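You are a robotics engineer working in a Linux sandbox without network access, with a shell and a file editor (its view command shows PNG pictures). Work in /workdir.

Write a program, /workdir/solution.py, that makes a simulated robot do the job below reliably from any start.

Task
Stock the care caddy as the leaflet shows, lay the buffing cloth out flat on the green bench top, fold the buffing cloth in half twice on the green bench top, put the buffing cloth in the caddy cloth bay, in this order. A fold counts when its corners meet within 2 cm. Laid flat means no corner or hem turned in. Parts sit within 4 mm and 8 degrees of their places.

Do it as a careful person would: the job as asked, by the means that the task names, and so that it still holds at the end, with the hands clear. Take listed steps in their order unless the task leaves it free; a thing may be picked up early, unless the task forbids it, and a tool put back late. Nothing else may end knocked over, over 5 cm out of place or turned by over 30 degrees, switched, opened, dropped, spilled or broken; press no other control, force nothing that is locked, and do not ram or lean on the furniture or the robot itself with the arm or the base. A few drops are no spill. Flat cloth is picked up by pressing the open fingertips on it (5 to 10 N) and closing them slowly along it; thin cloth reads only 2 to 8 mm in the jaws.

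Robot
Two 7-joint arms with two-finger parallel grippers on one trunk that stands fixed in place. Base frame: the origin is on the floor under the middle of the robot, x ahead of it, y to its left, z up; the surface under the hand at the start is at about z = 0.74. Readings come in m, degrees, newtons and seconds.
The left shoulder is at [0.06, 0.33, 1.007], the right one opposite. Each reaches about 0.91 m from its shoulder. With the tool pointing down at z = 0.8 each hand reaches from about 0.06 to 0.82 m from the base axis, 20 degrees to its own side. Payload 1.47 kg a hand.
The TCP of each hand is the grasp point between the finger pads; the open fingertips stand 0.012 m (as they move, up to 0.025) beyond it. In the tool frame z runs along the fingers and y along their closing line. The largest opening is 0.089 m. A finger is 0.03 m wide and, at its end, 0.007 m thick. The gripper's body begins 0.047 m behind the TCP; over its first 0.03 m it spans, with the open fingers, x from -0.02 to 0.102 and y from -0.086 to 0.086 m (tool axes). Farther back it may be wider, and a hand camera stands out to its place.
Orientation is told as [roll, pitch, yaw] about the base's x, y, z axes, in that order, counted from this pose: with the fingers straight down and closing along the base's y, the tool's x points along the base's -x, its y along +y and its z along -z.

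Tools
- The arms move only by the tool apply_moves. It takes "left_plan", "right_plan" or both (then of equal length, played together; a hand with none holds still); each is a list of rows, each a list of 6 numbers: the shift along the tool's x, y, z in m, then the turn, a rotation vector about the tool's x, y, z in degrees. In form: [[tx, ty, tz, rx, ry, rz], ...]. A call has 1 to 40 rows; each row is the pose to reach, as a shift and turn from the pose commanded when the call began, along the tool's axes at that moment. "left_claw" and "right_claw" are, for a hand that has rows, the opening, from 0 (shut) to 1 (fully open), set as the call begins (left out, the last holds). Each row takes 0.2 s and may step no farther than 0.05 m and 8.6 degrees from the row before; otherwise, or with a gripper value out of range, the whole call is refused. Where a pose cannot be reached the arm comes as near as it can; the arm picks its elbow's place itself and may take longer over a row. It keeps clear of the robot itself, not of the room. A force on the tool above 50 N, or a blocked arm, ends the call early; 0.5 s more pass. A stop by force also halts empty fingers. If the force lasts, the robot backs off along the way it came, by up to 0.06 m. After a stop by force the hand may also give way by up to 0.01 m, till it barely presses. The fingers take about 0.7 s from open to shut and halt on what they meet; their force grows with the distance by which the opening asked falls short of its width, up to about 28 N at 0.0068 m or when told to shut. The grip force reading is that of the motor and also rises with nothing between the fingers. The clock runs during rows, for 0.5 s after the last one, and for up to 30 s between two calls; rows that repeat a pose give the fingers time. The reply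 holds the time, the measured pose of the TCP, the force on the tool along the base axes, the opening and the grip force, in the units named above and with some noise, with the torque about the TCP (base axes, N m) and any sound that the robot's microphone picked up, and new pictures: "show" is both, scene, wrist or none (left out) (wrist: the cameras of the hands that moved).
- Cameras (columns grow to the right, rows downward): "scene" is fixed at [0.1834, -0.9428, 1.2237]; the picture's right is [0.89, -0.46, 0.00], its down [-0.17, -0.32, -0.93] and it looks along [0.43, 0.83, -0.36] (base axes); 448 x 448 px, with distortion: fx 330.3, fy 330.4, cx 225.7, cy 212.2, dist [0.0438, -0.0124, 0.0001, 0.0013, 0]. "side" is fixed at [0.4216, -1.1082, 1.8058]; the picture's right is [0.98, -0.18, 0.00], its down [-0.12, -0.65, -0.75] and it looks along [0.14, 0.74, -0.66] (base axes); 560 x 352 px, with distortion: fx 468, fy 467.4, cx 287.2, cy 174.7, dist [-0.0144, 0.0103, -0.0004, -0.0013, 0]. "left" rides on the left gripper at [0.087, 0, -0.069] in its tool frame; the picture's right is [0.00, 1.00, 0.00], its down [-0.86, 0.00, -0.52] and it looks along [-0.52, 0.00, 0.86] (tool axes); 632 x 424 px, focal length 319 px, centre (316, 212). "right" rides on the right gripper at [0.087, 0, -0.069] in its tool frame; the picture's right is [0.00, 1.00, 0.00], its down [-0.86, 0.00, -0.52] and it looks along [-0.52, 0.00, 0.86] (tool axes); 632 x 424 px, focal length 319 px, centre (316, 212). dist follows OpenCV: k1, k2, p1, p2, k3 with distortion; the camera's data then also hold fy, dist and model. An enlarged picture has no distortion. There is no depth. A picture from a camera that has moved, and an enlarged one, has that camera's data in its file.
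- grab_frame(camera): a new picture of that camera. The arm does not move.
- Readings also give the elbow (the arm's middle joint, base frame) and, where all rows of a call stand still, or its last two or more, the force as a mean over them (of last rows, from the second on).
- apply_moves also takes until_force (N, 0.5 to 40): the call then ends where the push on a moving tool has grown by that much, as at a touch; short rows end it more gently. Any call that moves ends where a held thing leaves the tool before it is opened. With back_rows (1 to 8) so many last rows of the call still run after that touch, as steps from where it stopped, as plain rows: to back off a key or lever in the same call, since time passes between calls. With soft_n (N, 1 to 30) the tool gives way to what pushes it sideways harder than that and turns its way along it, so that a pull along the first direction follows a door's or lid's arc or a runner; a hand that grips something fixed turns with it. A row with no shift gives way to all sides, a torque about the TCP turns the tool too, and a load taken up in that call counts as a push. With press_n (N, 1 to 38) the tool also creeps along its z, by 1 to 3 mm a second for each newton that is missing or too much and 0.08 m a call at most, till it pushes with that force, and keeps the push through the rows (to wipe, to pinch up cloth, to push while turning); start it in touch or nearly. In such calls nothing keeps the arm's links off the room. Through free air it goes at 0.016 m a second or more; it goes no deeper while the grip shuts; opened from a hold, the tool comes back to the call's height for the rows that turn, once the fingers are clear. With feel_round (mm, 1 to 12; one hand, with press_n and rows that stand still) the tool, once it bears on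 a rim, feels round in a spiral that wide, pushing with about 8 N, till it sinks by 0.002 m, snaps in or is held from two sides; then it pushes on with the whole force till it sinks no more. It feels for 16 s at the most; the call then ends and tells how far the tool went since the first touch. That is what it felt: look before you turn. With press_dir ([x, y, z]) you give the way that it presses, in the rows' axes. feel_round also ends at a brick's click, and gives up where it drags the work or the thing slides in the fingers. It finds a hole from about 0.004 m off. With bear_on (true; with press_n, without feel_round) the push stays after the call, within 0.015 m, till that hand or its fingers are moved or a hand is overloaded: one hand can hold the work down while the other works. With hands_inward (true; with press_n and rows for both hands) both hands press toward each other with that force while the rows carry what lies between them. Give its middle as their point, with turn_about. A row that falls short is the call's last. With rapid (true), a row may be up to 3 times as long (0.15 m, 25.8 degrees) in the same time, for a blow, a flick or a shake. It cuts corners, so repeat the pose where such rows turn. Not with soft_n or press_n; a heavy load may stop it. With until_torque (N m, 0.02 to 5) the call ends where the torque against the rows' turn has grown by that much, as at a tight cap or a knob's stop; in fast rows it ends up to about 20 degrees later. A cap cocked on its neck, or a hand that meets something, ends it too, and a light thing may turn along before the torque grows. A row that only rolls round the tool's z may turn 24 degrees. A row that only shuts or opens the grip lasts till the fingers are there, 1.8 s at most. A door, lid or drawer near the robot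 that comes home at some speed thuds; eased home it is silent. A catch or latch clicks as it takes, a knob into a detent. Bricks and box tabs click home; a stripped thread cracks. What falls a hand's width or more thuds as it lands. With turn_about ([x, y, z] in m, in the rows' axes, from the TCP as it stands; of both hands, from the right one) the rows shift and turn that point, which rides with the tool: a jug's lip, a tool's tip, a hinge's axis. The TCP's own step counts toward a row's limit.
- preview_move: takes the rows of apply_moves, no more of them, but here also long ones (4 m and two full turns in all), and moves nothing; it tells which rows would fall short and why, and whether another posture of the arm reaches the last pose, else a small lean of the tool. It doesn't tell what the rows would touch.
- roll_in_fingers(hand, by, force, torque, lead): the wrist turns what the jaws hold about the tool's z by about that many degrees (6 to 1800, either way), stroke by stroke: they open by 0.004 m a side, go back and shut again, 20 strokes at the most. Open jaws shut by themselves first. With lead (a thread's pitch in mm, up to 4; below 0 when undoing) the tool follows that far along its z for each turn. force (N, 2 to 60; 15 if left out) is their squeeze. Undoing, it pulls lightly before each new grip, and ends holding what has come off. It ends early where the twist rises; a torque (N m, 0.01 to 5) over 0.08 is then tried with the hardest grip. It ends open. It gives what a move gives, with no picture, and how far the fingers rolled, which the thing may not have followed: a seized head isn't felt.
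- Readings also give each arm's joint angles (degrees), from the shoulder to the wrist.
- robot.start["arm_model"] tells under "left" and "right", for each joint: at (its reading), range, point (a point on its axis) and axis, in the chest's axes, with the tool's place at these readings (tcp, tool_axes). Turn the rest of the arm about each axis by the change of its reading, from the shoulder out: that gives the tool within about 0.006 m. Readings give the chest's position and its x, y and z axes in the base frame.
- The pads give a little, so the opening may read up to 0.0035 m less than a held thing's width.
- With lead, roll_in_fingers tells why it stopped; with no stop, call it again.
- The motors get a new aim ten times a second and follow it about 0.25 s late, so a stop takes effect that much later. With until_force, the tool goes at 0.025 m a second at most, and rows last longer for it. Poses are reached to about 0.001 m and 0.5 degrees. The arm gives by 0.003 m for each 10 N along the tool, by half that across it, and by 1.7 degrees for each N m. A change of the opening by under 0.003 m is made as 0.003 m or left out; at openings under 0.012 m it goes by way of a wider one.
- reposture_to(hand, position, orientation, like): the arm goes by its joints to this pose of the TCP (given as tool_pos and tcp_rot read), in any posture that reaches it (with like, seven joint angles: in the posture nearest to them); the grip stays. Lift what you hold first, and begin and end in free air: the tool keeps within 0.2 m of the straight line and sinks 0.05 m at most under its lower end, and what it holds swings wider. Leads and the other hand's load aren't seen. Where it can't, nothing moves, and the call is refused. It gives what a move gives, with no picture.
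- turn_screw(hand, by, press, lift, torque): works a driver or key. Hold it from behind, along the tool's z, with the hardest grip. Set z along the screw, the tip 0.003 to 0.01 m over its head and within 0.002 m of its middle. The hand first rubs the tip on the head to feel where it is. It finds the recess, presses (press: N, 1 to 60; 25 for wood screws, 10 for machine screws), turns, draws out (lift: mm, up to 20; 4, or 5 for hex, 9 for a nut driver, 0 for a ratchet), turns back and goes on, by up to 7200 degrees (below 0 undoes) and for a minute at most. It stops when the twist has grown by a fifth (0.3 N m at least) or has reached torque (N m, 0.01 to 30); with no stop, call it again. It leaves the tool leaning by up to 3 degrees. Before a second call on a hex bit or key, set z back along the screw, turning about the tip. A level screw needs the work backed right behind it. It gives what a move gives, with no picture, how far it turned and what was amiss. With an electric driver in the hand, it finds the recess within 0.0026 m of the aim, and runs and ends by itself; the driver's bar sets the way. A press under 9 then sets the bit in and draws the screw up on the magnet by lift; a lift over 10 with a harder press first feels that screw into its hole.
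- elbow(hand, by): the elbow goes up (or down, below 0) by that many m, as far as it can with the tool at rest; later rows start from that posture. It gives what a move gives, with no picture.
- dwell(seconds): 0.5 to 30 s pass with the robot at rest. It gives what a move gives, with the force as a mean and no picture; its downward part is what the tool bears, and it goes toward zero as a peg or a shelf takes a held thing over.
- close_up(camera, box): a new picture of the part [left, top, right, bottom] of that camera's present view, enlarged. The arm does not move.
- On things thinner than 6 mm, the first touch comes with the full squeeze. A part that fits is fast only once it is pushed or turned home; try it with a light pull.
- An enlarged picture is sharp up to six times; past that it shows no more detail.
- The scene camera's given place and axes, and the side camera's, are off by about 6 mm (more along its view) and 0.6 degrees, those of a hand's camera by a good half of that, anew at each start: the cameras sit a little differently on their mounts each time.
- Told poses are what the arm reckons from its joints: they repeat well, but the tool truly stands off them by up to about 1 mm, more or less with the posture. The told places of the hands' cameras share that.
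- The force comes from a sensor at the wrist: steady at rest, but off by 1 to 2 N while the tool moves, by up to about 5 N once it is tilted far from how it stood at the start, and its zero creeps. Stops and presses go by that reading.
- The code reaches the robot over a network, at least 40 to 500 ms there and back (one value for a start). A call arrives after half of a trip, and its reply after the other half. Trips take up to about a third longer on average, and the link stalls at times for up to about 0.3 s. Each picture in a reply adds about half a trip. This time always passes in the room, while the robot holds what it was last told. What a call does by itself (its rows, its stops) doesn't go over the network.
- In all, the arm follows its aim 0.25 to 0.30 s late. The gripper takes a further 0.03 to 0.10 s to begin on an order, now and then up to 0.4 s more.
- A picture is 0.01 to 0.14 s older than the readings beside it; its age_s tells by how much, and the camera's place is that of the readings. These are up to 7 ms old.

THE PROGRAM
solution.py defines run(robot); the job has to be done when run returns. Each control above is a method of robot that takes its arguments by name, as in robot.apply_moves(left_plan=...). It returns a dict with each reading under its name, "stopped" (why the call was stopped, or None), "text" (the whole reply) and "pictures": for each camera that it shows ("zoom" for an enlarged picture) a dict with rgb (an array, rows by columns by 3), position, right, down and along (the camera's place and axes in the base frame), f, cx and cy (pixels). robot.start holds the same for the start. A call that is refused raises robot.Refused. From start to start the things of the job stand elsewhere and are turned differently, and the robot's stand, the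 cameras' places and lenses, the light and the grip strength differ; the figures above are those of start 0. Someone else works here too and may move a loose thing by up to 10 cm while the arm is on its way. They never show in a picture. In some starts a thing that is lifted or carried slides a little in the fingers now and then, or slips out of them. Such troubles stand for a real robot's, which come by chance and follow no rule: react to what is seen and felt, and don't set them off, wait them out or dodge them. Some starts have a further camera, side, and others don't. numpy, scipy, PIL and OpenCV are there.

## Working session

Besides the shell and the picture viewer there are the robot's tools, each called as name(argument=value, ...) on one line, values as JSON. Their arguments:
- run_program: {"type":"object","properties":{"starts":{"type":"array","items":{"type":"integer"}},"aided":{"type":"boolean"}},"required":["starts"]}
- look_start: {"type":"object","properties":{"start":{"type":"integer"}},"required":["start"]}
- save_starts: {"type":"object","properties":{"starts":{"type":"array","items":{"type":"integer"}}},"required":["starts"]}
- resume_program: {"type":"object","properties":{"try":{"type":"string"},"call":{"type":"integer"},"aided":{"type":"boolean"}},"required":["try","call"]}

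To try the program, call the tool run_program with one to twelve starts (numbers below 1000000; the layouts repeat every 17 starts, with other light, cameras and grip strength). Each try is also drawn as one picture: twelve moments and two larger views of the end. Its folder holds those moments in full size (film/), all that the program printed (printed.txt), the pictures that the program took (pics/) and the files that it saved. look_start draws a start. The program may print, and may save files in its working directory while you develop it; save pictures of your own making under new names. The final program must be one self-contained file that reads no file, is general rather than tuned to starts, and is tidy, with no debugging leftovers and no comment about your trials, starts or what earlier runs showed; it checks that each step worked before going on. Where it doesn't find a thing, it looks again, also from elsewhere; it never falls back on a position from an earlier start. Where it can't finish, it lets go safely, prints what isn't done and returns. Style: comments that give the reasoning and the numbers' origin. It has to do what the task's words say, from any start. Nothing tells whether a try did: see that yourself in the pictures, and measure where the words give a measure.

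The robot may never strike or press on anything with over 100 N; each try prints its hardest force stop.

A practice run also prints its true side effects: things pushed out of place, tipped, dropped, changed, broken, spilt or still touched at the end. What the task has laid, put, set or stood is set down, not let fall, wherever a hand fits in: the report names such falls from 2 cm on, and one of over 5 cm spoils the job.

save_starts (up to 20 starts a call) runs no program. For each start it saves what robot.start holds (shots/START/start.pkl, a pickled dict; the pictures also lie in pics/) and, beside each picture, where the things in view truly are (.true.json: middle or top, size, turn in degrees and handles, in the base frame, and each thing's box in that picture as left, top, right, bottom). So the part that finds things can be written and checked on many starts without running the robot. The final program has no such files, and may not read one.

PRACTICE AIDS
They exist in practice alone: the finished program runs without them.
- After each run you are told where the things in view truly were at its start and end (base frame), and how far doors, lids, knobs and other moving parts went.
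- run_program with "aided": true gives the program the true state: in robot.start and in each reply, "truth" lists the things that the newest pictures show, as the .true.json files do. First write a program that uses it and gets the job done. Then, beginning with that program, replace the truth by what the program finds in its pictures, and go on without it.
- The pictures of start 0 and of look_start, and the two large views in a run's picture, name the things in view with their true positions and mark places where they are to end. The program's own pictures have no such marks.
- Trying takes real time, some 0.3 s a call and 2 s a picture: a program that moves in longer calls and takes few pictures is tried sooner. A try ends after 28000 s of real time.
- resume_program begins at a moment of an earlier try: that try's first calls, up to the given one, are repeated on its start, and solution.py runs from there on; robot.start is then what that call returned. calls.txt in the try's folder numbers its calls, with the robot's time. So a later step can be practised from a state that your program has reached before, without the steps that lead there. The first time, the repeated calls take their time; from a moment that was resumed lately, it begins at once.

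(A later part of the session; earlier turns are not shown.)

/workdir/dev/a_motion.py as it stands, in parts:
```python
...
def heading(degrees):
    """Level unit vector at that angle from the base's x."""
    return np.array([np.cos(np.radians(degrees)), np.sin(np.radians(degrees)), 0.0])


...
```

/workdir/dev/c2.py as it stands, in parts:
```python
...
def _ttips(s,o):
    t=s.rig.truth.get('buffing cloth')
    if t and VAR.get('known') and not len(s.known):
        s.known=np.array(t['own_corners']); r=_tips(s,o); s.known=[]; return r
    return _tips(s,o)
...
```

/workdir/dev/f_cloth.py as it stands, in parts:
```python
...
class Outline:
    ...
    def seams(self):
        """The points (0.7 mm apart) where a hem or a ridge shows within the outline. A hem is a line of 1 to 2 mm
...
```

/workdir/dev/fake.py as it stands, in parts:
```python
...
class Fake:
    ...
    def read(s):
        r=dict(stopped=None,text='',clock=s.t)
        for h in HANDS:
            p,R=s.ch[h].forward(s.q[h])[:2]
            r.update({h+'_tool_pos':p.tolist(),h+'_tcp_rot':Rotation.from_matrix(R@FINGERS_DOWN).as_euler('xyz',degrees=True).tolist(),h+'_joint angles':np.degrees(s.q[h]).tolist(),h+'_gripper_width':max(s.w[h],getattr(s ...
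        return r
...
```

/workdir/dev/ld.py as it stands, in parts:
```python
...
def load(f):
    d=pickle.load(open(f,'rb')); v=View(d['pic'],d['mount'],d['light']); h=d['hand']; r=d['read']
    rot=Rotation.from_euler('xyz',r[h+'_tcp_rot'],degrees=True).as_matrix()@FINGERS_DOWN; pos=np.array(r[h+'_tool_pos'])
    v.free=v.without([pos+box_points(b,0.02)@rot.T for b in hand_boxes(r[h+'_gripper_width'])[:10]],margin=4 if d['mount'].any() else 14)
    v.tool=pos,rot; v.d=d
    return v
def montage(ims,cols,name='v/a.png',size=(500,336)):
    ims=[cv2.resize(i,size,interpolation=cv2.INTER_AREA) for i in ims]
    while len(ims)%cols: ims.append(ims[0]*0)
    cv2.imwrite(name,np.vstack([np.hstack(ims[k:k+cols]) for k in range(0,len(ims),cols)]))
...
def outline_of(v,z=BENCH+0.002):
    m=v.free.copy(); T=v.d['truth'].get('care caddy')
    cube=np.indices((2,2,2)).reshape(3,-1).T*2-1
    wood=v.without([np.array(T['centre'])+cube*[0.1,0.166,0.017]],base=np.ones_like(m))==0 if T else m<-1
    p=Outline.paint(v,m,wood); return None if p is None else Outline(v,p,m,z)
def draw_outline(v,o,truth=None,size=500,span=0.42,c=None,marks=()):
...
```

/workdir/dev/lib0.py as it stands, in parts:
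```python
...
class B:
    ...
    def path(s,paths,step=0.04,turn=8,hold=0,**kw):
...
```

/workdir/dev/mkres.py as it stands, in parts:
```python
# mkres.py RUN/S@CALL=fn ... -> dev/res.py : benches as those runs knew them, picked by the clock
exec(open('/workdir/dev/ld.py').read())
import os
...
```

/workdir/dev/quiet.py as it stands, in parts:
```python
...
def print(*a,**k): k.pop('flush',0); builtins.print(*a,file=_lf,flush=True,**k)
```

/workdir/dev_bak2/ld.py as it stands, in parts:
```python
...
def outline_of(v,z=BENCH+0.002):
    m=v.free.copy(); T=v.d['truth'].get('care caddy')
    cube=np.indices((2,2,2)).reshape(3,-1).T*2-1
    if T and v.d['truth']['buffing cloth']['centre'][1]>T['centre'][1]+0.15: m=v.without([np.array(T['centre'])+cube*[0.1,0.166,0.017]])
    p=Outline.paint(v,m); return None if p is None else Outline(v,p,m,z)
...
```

View /workdir/v/a.png

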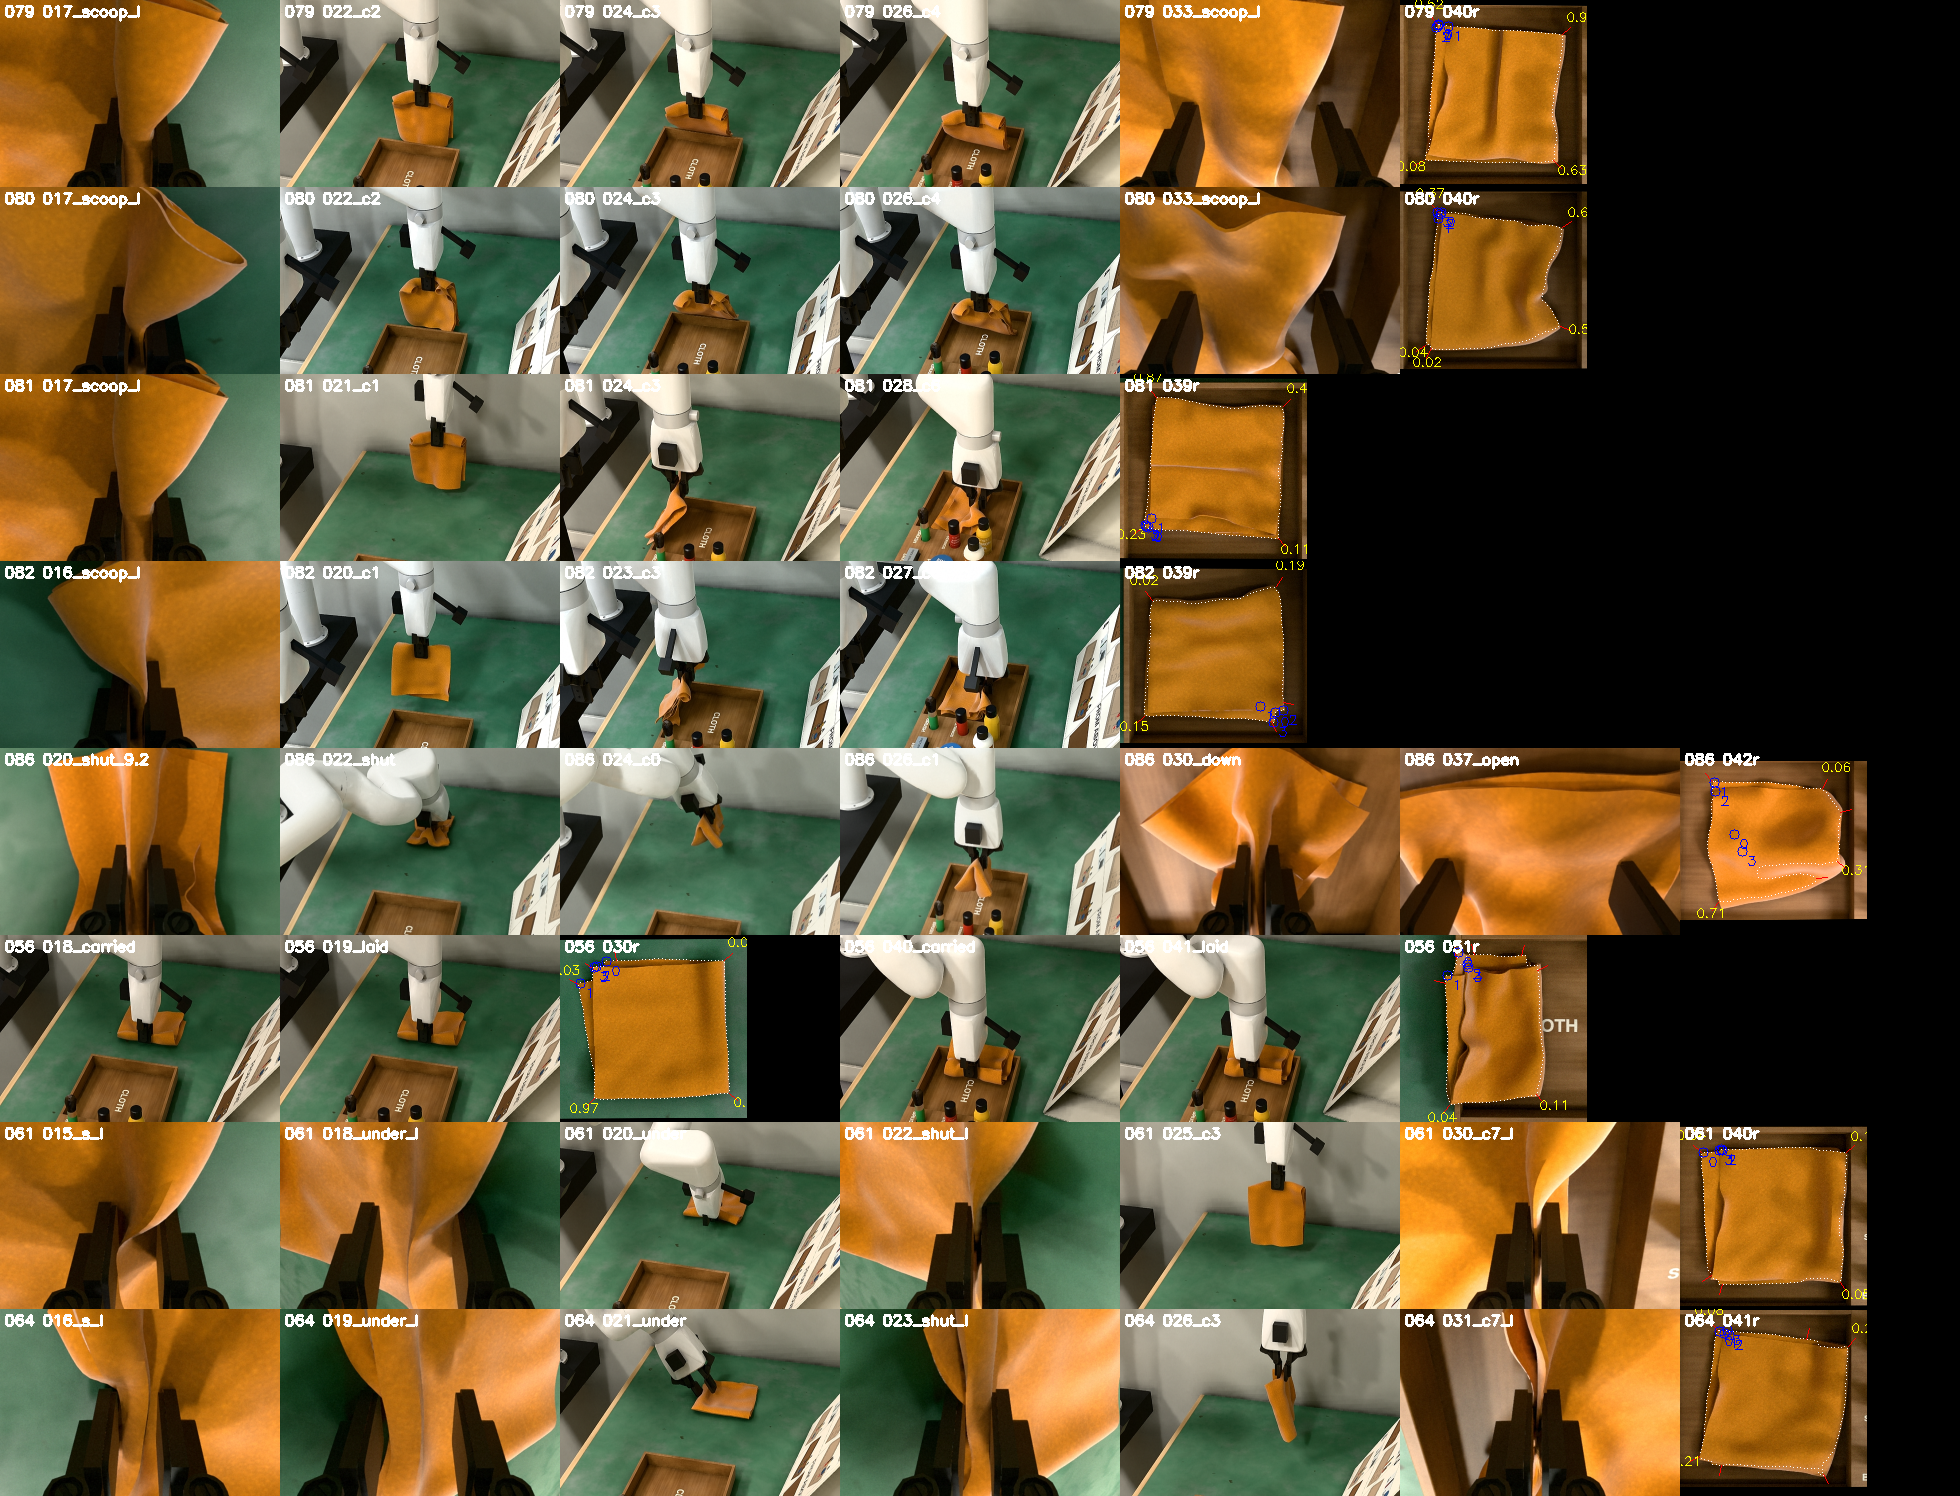

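```bash
cd /workdir; cat > /tmp/wp.py <<'E'
exec(open('/workdir/dev/ld.py').read())
import os,re
ims=[]; N=280
for spec in sys.argv[1:]:
    run,*r=spec.split(':'); lo=int(r[0]) if r and r[0] else 0; hi=int(r[1]) if len(r)>1 else 9999
    run=run.replace('/','_start'); L=open(f'runs/{run}/log.txt').read().split('\n')
    for i,l in enumerate(L):
        m=re.match(r'#(\d+) t=\d+ LOOK folds=(\w+) open=([\d.]+)',l)
        if not m or not lo<=int(m[1])<=hi or float(m[3])<float(os.environ.get('MIN',0.7)): continue
        f=f'runs/{run}/p{int(m[1]):03d}r.pkl'
        if not os.path.exists(f): f=f[:-5]+'l.pkl'
        v=load(f); o=outline_of(v); span=np.ptp(o.points,axis=0).max()+0.07
        im=draw_outline(v,o,v.d['truth'].get('buffing cloth',{}).get('own_corners'),size=N,span=span); c=o.middle; k=N/span
        P=lambda p:(int(round(N/2-(p[1]-c[1])*k)),int(round(N/2-(p[0]-c[0])*k)))
        if os.environ.get('SEAM'):
            for p in o.seams()[::6]: cv2.circle(im,P(p),0,(0,0,0),-1)
        for l2 in L[i+1:i+4]:
            if 'LOOK' in l2: break
            if ' wipe ' in l2:
                for a in re.findall(r'\[(-?\d+), (-?\d+), (-?\d+)\]',l2):
                    p=np.array([int(a[0])/1e3,int(a[1])/1e3,0]); cv2.arrowedLine(im,P(p),P(p+0.08*heading(int(a[2]))),(255,0,255),2)
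            if ' chose ' in l2:
                for a in re.findall(r'\[(-?\d+), (-?\d+), 74\d\]',l2): cv2.drawMarker(im,P((int(a[0])/1e3,int(a[1])/1e3)),(255,255,255),cv2.MARKER_TILTED_CROSS,14,2)
        cv2.putText(im,run.split('start')[1]+' '+m[1]+' '+m[3]+'*'*('neat=1' in l),(4,16),0,0.5,(255,255,255),2); ims.append(im)
montage(ims,7,size=(N,N)); print(len(ims))
E
cp /tmp/wp.py dev/wp.py; python3 dev/wp.py 100/55 100/62 100/66:300 100/54:280 100/51:0:240
```

```text
39
```

View /workdir/v/a.png

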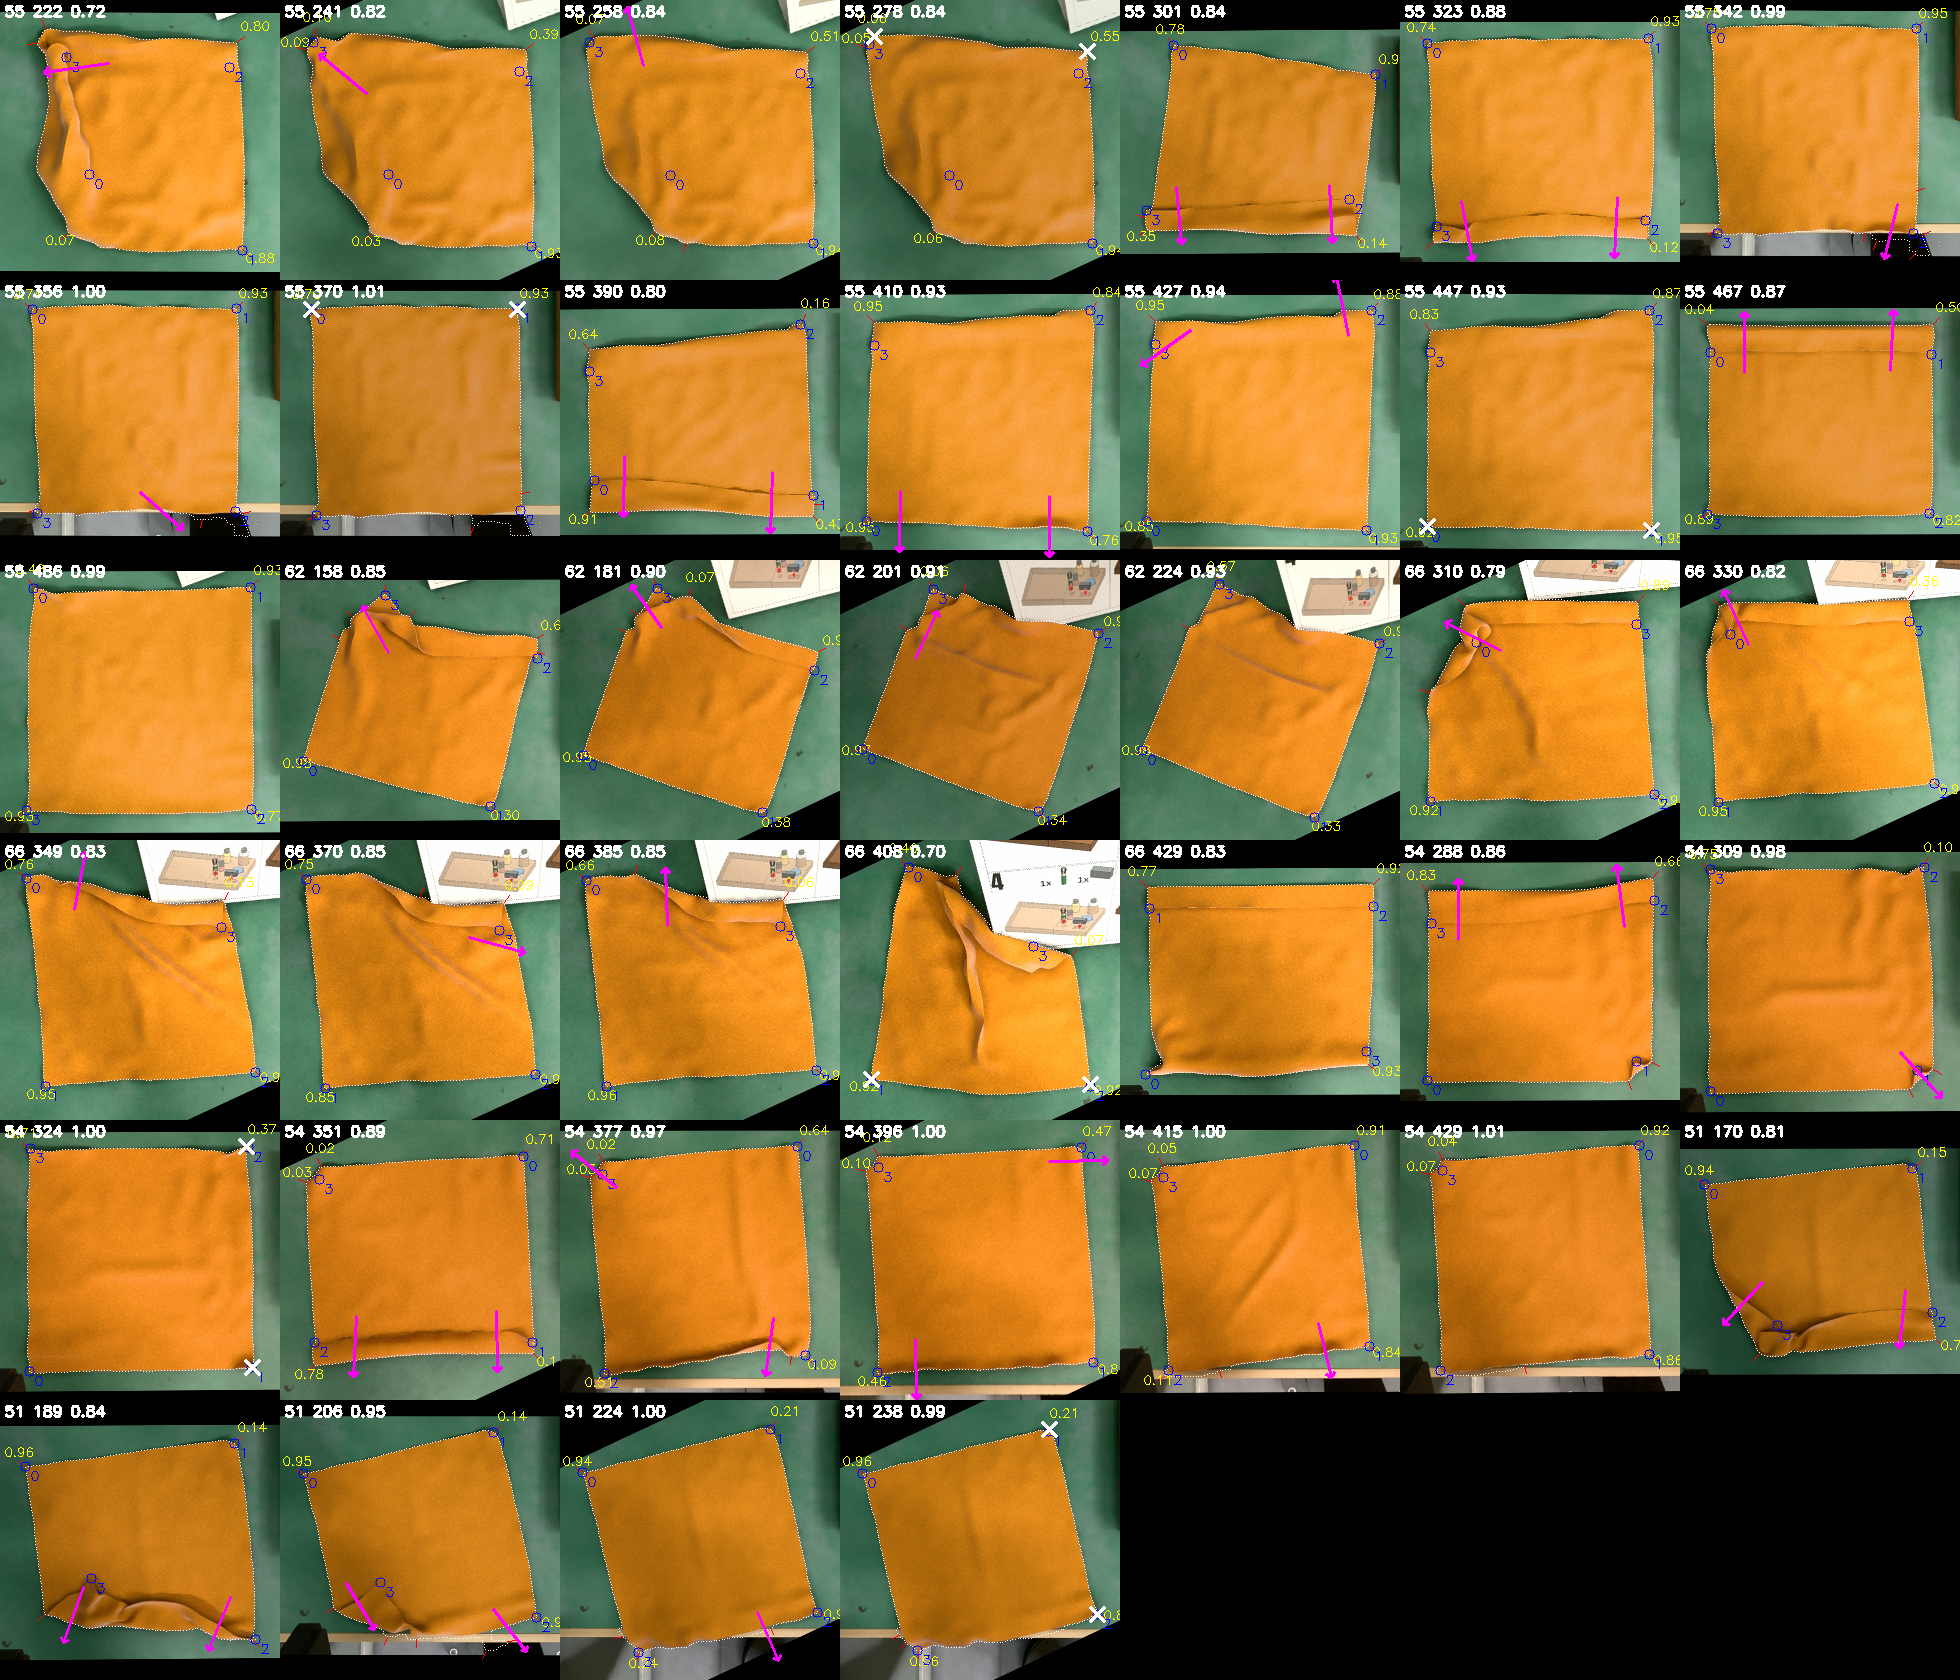

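```bash
cd /workdir; cat dev/fake.py dev/t_plan.py; grep -n "def \|^class " dev/d_bench.py; sed -n '/def travel/,/def survey/p' dev/d_bench.py | head -130
```

```text
# kinematic stand-in for the robot, for trying plans offline
import sys,pickle,glob,json,time
exec(''.join(open(f).read() for f in sorted(glob.glob('/workdir/dev/[a-h]_*.py'))))
np.set_printoptions(precision=3,suppress=True,linewidth=170)
class Fake:
    def __init__(s,n):
        s.start=pickle.load(open(f'/workdir/shots/{n}/start.pkl','rb')); s.T={}
        for f in glob.glob(f'/workdir/shots/{n}/pics/*.true.json'):
            for t in json.load(open(f))['things']: s.T[t['name']]=t
        s.ch={h:Chain(s.start['arm_model'][h],np.array(s.start['chest position'])) for h in HANDS}
        s.q={h:np.radians(s.start[h+'_joint angles']) for h in HANDS}; s.w={h:0.089 for h in HANDS}; s.t=0; s.rep=0
    def read(s):
        r=dict(stopped=None,text='',clock=s.t)
        for h in HANDS:
            p,R=s.ch[h].forward(s.q[h])[:2]
            r.update({h+'_tool_pos':p.tolist(),h+'_tcp_rot':Rotation.from_matrix(R@FINGERS_DOWN).as_euler('xyz',degrees=True).tolist(),h+'_joint angles':np.degrees(s.q[h]).tolist(),h+'_gripper_width':max(s.w[h],getattr(s,"least",0.007)),h+'_wrist_force':[0,0,0]})
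        return r
    def apply_moves(s,**k):
        for h in HANDS:
            if h+'_plan' in k:
                p,R=s.ch[h].forward(s.q[h])[:2]; rows=k[h+'_plan']
                if k.get('until_force')==2.0: rows=rows[:3]
                for row in rows:
                    q=s.ch[h].solve(s.q[h],p+R@row[:3],R@Rotation.from_rotvec(row[3:],degrees=True).as_matrix(),rounds=20); s.q[h]=s.q[h] if q is None else q
                if h+'_claw' in k: s.w[h]=k[h+'_claw']*0.089
        s.t+=0.2*len(rows)+0.7
        return s.read()
    def reposture_to(s,hand,position,orientation,like):
        s.q[hand]=np.radians(like); s.t+=2; s.rep+=1; return s.read()
def setup(n):
    r=Fake(n); b=Bench(r); g=b.rig; c=r.T['care caddy']['centre']; b.caddy=Caddy([c[0],c[1],0]); b.front=c[0]-0.254; g.wall_y=c[1]+0.667
    for p in b.parts: p.pose=p.seat(b.caddy); p.seated=True
    b.get_ready()
    b.park('left'); return r,b,g
import os
exec(open('/workdir/dev/fake.py').read())
VAR=eval(os.environ.get("VAR","{}")); Cloth.variant=lambda s,k,d:VAR.get(k,d)
def dbg(s,tag,hands,*a):
    if tag in('chose','fold','away','wipe','again','trail','join'): print(' ',tag,*[(np.array(x)*1e3).round().astype(int).tolist() for x in (a if tag=='wipe' else a[-1:])],end='')
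    if tag=='stretched': print(' span%.2f'%(s.rig.pose('left')[0][1]-s.rig.pose('right')[0][1]),end='')
    if tag in('shut','scoop','laid','trailed'): print('  ',*[f"{h[0]}:yaw{bearing(-s.rig.pose(h)[1][:,0])%360:.0f} ln{np.degrees(np.arccos(-s.rig.pose(h)[1][2,2])):.0f} sw{np.degrees(Chain.swivel(s.rig.chain[h].forward(s.rig.joints()[h])[2])):.0f}" for h in hands],end='')
Cloth.debug=dbg
def mk(poly,only=None):
    c=np.mean(poly,0); R=attitude(180); v=View(dict(rgb=np.full((600,600,3),100,np.uint8),f=500,cx=300,cy=300,position=at(c,1.24),right=[0,-1,0],down=[-1,0,0],along=[0,0,-1]))
    px=np.zeros((600,600),np.uint8); cv2.fillPoly(px,[v.project(np.array([at(p,BENCH) for p in poly])).round().astype(np.int32)],1)
    o=Outline(v,px,v.free,BENCH+0.002); T=o.tips()
    if only is not None:
        T=[t for t in T if min(np.linalg.norm(t.point-poly[i]) for i in only)<0.02]
        for t in T: t.merit=0.9
    o.tips=lambda:T; return o
Bench.recheck_caddy=lambda s,v:True; hand_view0=hand_view
def hand_view(rig,hand,reply=None): return hand_view0(rig,hand,reply) if reply else None
W=os.environ.get('W','dlwf')
for n in map(int,sys.argv[1:]):
    r,b,g=setup(n); c=Cloth(b); print('\nstart',n,round(c.front,3),round(c.right,3),b.leaflet,end='')
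    def look():
        if not c.holding: b.park('left')
        P=c.viewpoint(c.spot); b.travel('right',P); print(' view',(P[0]+P[1]@CAMERA_AT-c.spot)[:2].round(2),end='')
    def step(name,f,w=0.003):
        t=time.time(); t1=r.t; k=r.rep; print('\n ',name,end=''); r.least=w
        try: look(); x=f()
        except Failed as e: print(' FAILED',e,end=''); c.holding=[]
        else: print(' ->',x,end='')
        print(f' cpu{time.time()-t:.1f} sim{r.t-t1:.0f} rep{r.rep-k}',end='')
    h=at(r.T['buffing cloth']['centre'],BENCH); m=c.middle; S=SIDE/2
    H=[h+(0.03,0.12,0),h+(-0.06,0.02,0),h+(-0.02,-0.1,0),h+(0.06,-0.02,0)]
    if 'd' in W:
        for k,sd in ((0,1),(1,-1),(2,1),(3,-1),('bay',1)):
            bay=b.caddy.point(Caddy.BAY,BENCH)
            step('draw',lambda:c.draw_out(mk(H,[k]) if k!='bay' else mk([bay+0.07*np.array(v) for v in ((1,1,0),(1,-1,0),(-1,-1,0),(-1,1,0))],[2])))
            if not c.holding: continue
            t,hd=c.trail_points(); u=unit(hd-t); v=np.cross(UP,u)*sd; B=hd-0.22*u+0.11*v
            D=[hd,B,B-0.05*u-0.09*v,t,t+0.15*u-0.03*v]
            for _ in range(k if k!='bay' else 0): step('again',lambda:c.take_second(mk(D,[0])))
            step('join%d'%sd,lambda:c.take_second(mk(D,[1]))); c.set_down()
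    C=[m+(-S,S,0),m+(-S,-S,0),m+(S,-S,0),m+(S,S,0)]
    for nm,only in (('near',(0,1)),('far',(2,3)))*('l' in W): step(nm,lambda:c.lay_out(mk(C,only)))
    def rect(t,w,a,b): u=np.cross(w,UP); return [t+i*a/2*w+j*b/2*u for i,j in ((1,1),(1,-1),(-1,-1),(-1,1))]
    def wp(fl):
        o=mk(C); o.flaps=lambda:fl; c.wiped=[]; return c.wipe(o)
    if 'w' in W:
        step('wipefar',lambda:wp([(m+(S-0.08,s*(S-0.04),0),0) for s in (1,-1)]))
        step('wipenear',lambda:wp([(m+(-S+0.06,s*(S-0.04),0),180) for s in (1,-1)]))
        for i in range(4): step('wipec%d'%i,lambda:wp([(m+0.72*(C[i]-m),bearing(C[i]-m))]))
    if 'f' in W:
      for a in eval(os.environ.get('A','[0]')):
        w=heading(a); c.folds=0; step('fold1',lambda:c.fold_first(mk(rect(m+(float(os.environ.get('DX',0)),0,0),w,SIDE,SIDE))))
        if c.folds==1: step('fold2',lambda:c.fold_again(mk(rect(c.spot,c.spines[0],S,SIDE))),0.006)
        if c.folds==2: step('bay',lambda:c.put_away(mk(rect(c.spot,w,S,S))),0.01)
9:class Bench:
12:    def __init__(self, robot):
21:    def map_room(self):
31:    def get_ready(self):
40:    def look_round(self):
64:    def calibrate(self):
81:    def leant(self, hand, pos, rot):
91:    def travel(self, hand, pose, **options):
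102:        def via(end, height):
125:    def park(self, hand):
133:    def stand_back(self):
139:    def look_from(self, hand, poses):
147:    def overview(self, hand, spot, height, yaws=(180, 150, 210, 120, 240), lean=18):
158:    def floor(self, near=None, radius=0.0):
171:    def mask(self, view, but=None):
173:        def away(part):
185:    def note_parts(self, view, parts, fallen=False):
200:    def hunt(self, part, last=None):
222:    def look_closer(self, part):
232:    def top(self, but):
236:    def clearance(self, points, poses, but=None):
244:    def free_spots(self, part):
257:    def recheck_caddy(self, view):
274:    def check_caddy(self):
281:    def shows_seated(self, view, part):
    def travel(self, hand, pose, **options):
        """Go to a pose above the things on the bench; if the straight way is barred,
        by way of a point where the arm and the wrist are in the middle of their ranges."""
        rig, shoulder = self.rig, self.rig.chain[hand].shoulder
        pos, rot = rig.pose(hand)
        # Toward the middle of its reach an arm always has more room.
        ease = unit(at(pos - shoulder, 0)) * np.sign(0.5 - np.linalg.norm((pos - shoulder)[:2]))
        if pos[2] < HOVER - 0.05:
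            rig.insist({hand: [self.leant(hand, at(pos, HOVER), rot) or (at(pos, HOVER), rot)]},
                       {hand: [(at(pos + 0.08 * ease, HOVER), rot)]})

        def via(end, height):
            azimuth = bearing(end[0] - shoulder)
            point = at(shoulder + 0.42 * heading(azimuth), max(end[0][2], height))
            point[1] = min(point[1], (rig.wall_y or 1) - 0.2)
            return point, attitude(azimuth + 180)

        for _ in range(3):
            usual = rig.swing_elbow(hand, tolerance=25 if hand == "right" else 60)
            start = rig.pose(hand)
            paths = [[pose]] + [[via(end, height) for end in ends] + [pose]
                                for height in (0.98, 1.12) for ends in ([pose], [start], [start, pose])]
            path = next((path for path in paths if usual and rig.prepare({hand: path})), None)
            if path is not None or not rig.fits(hand, [pose]):
                break
            # It is boxed in at the edge of its range.
            print("   BOXED", hand)
            middle = via(start, 1.1)[0], attitude(bearing(-start[1][:, 0]))
            rig.insist({hand: [between(start, middle, 0.5, 0)[:2]]}, {hand: [(start[0] + 0.08 * ease, start[1])]},
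                       step=0.015, degrees=4)
        reply = rig.play({hand: path or [pose]}, **options)
        if reply["stopped"] or np.linalg.norm(rig.pose(hand)[0] - pose[0]) > 0.01:
            raise Failed(f"the {hand} hand did not get to {np.round(pose[0], 3)}")

    def park(self, hand):
        """Out of the other hand's way and sight."""
        y = min(0.48, (self.rig.wall_y or 0.45) - 0.11) if hand == "left" else -0.3
        pos = np.array([0.38, y, 1.0])
        if np.linalg.norm(self.rig.pose(hand)[0] - pos) > 0.02:
            self.travel(hand, (pos, attitude(180)), grip=0.03)
            self.rig.swing_elbow(hand, tolerance=30)

    def stand_back(self):
        """Park both hands. Either may be in the other's way at first."""
        for hand in ("right", "left") * 2:
            with contextlib.suppress(Failed, self.rig.robot.Refused):
                self.park(hand)

    def look_from(self, hand, poses):
        """A picture from the first of these poses that the arm can take."""
        for pose in poses:
            if pose is not None and self.rig.fits(hand, [pose]):
                self.travel(hand, pose, hold=1)
                return hand_view(self.rig, hand)
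        raise Failed(f"the {hand} hand cannot get its camera there")

    def overview(self, hand, spot, height, yaws=(180, 150, 210, 120, 240), lean=18):
        """A picture from `height` above the bench, nearly straight down on the spot."""
        poses = []
        for back in (0.0, 0.05, 0.1, 0.15):
            for yaw in yaws:
                rot = attitude(yaw, lean, yaw + 180)
                eye = at(spot, BENCH + height) - (back, 0, 0)
                poses.append((eye - rot @ CAMERA_AT, rot))
        return self.look_from(hand, poses)

    # -- the things -------------------------------------------------------------
    def floor(self, near=None, radius=0.0):
        """Points 4 mm apart where a loose part can be: on the bench, on the caddy or in its bay."""
        points = level_grid(*REACHED, 0.004, BENCH).reshape(-1, 3)
        if near is not None:
            points = points[np.linalg.norm(points[:, :2] - near[:2], axis=1) < radius]
        # The bench goes on 0.02 m in front of its green top.
        keep = ((points[:, 0] > (self.front or 0) - 0.015) & (points[:, 1] < (self.rig.wall_y or 1))
                & (np.abs(points[:, 1] - self.caddy.pose[1] - 0.1) < 0.5))
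        for block in self.rig.obstacles:
            keep &= block.distance(points) > 0.006
        points[:, 2] = self.caddy.height(points)
        return points[keep]

    def mask(self, view, but=None):
        """The picture without the leaflet, and without the parts that stand in front of `but`."""
        def away(part):
            return np.inf if part is None or part.pose is None else np.linalg.norm((part.pose[0] - view.pos)[:2])

        bodies = [block.points() for block in self.rig.obstacles]
        if but is not None and but.shape.main == "grey" and self.front is not None:
            # The room's floor, seen past the bench's front, is grey too.
            bodies.append(level_grid((self.front - 0.62, -1), (self.front, 1), 0.04, BENCH).reshape(-1, 3))
        for part in self.parts:
            if away(part) < away(but):
                bodies += part.shape.bodies(*part.pose)
        return view.without(bodies, margin=2)

    def note_parts(self, view, parts, fallen=False):
        """Update these parts' poses from a picture; gives those that it shows."""
        shown = []
        for part in parts:
            mask, found = self.mask(view, part), (None, 0)
            if part.pose is not None:
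                middle = part.block().centre
                found = part.find(view, mask, self.floor(middle, 0.012), not part.upright())
            if found[0] is None:
                found = max((part.find(view, mask, self.floor(), f) for f in {False, fallen}), key=lambda r: r[1])
            if found[0] is not None:
                part.pose, part.sure, part.askew = *found, False
                shown.append(part)
        return shown

    def hunt(self, part, last=None):
        """Look for a part, standing or fallen, from one place after another."""
        last = last if part.pose is None else part.pose[0]
        part.pose, guesses = None, []
        spots = [self.caddy.point(xy, BENCH) for xy in ((-0.15, -0.08), (-0.1, 0.25), (0.05, -0.15))]
        for yaws in ((180, 150, 210), (100, 120, 80), (270, 250, 290)):
            for spot in ([] if last is None else [last + 0.09 * heading(yaws[0] + 180)]) + spots:
                try:
                    view = self.overview("right", spot, 0.34, yaws, lean=8)
                except Failed:
                    continue
                self.note_parts(view, [p for p in self.parts if p is not part and not p.seated])
                if self.note_parts(view, [part], fallen=True):
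                    return self.look_closer(part)
                guesses += [part.find(view, self.mask(view, part), self.floor(), fallen, 0.12) for fallen in (False, True)]
        # Leaning on something, it fits no stance well; but it shows best in the same place from several sides.
        guesses = [(value, pose, part.shape.block(*pose).centre) for pose, value in guesses if pose is not None]
        support = [value + sum(v for v, _, other in guesses if np.linalg.norm((other - centre)[:2]) < 0.025) for value, _, centre in guesses]
        if max(support, default=0) < 0.9:
            raise Failed(f"the {part.name} is not to be seen")
        part.pose, part.askew = guesses[np.argmax(support)][1], True
```

```bash
cd /workdir; grep -n -B12 -A6 "stopped with" runs/100_start58/log.txt | cut -c1-230; echo; grep -B3 -A3 "no clear way" runs/100_start58/log.txt | cut -c1-260 | head -40; echo; grep -B4 -A3 "no clear way" runs/100_start63/log.txt | cut -c1-230 | head -30; grep -h "   ! " runs/100_start*/log.txt | sed -E 's/[0-9]+(\.[0-9]+)?/N/g' | sort | uniq -c | sort -rn | head -20
```

```text
65-#170 t=263 shut l[526, 367, 746] yaw230 ln0 sw-56 F[0.2, -0.4, 2.7] w6.5
66-#171 t=269 trailed l[462, 433, 756] yaw170 ln0 sw-38 F[0.2, -0.7, 1.4] w4.5
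67-#174 t=273 LOOK folds=None open=0.46 whole=False bay=0 neat=0 sides [285, 175, 163, 211] stray 45 mid [416, 336] truth [[328, 440, 741], [459, 407, 762], [478, 209, 745], [394, 194, 758]] 0.46 0.782 apart 
68-#174 t=273 drawn l[463, 433, 756] yaw170 ln0 sw-38 F[0.3, -0.6, 0.9] w4.5 [249] [872, 139] [393, 251]
69-#174 t=273 join [388, 194, 742] [393]
70-#181 t=295 shut r[388, 236, 744] yaw223 ln10 sw-1 F[0.1, 0.1, 2.6] w2.7
71-#184 t=303 stretched l[329, 400, 1016] yaw270 ln0 sw-66 F[0.4, -2.1, -0.1] w4.0 r[331, 142, 1019] yaw270 ln10 sw-2 F[0.3, 2.4, -0.3] w2.7
72-#186 t=308 laid l[580, 396, 758] yaw270 ln0 sw-57 F[0.2, -1.5, 0.6] w4.0 r[581, 142, 760] yaw270 ln10 sw-7 F[0.2, 1.9, 0.2] w2.7
73-#195 t=321 LOOK folds=None open=0.34 whole=True bay=0 neat=0 sides [131, 174, 141, 284] stray 35 mid [593, 283] truth [[516, 300, 773], [641, 392, 741], [526, 247, 741], [642, 117, 741]] 0.34 0.779 apart 
74-#195 t=321 chose [667, 391, 742] [638, 110, 742] [1, 1000] [0, -1, 230]
75-#202 t=342 shut r[631, 148, 746] yaw234 ln10 sw-6 F[-0.1, 0.0, 3.4] w3.2 l[630, 391, 744] yaw264 ln0 sw-43 F[0.3, -0.5, 3.0] w4.5
76-   ! 203 stopped in row 10 (left hand): the force on the tool passed its limit at 50 N (the readings are from after the stop); the commanded pose is now the measured one
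77:With the cloth: an arm was stopped with the cloth.
78-#213 t=376 LOOK folds=None open=0.33 whole=True bay=0 neat=0 sides [109, 207, 155, 303] stray 27 mid [611, 275] truth [[545, 276, 741], [624, 389, 741], [587, 297, 741], [689, 171, 741]] 0.33 0.775 apart 
79-#215 t=382 trail [687, 173, 742] [0, 1000]
80-#222 t=400 shut l[652, 157, 743] yaw294 ln0 sw-15 F[0.4, -0.2, 2.7] w4.5
81-#223 t=407 trailed l[464, 434, 757] yaw170 ln0 sw-6 F[0.1, -0.8, 1.6] w3.2
82-#226 t=411 LOOK folds=None open=0.22 whole=False bay=0 neat=0 sides [30, 118, 318, 274] stray 81 mid [476, 333] truth [[421, 375, 755], [524, 260, 741], [483, 221, 750], [462, 412, 756]] 0.26 0.786 apart 
83-#226 t=411 drawn l[464, 434, 757] yaw170 ln0 sw-6 F[0.0, -0.4, 1.3] w3.2 [213] [657, 185] [880, 215]

   BOXED left
   BOXED left
   WHY ['left'] [array([ 490.,  359., 1014.])] [array([-133.,   16.,  132.,  116.,   -9.,   74.,   32.]), array([ 26., -33., -17., 140., -10.,  71.,  15.])] (np.float64(-0.02), np.float64(0.079))
With the cloth: there is no clear way for the left arm.
   BOXED left
   BOXED left
   BOXED left

#172 t=332 laid l[549, 471, 756] yaw270 ln0 sw-39 F[-0.3, -1.4, 0.3] w4.0 r[544, 236, 759] yaw136 ln10 sw1 F[0.3, 1.4, 0.6] w2.0
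#181 t=347 LOOK folds=None open=0.35 whole=True bay=0 neat=0 sides [278, 232, 670, 988] stray 671 mid [566, 358] truth [[600, 205, 741], [448, 354, 742], [564, 369, 768], [604, 467, 741]] 0.35 0.786 apart 
#182 t=371 trail [599, 207, 742] [0, 1000]
#188 t=384 shut l[599, 277, 744] yaw337 ln0 sw-70 F[-0.5, -0.3, 3.5] w2.9
With the cloth: the arms have no clear way with the cloth.
#198 t=403 LOOK folds=None open=0.33 whole=True bay=0 neat=0 sides [242, 244, 2488, 2212] stray 2185 mid [567, 355] truth [[590, 202, 741], [453, 350, 742], [563, 355, 766], [604, 456, 741]] 0.33 0.784 apart 
#200 t=438 trail [590, 203, 742] [0, 1000]
#207 t=454 shut l[607, 251, 746] yaw157 ln10 sw-52 F[-0.4, 0.1, 2.7] w4.0
      7    ! N left hand out of reach, approached as far as the arm can: row N (row N: the arm is stretched; short by N m and N degrees)
      1    ! N stopped in row N (left hand): the force on the tool passed its limit at N N (the readings are from after the stop); the commanded pose is now the measured one
```

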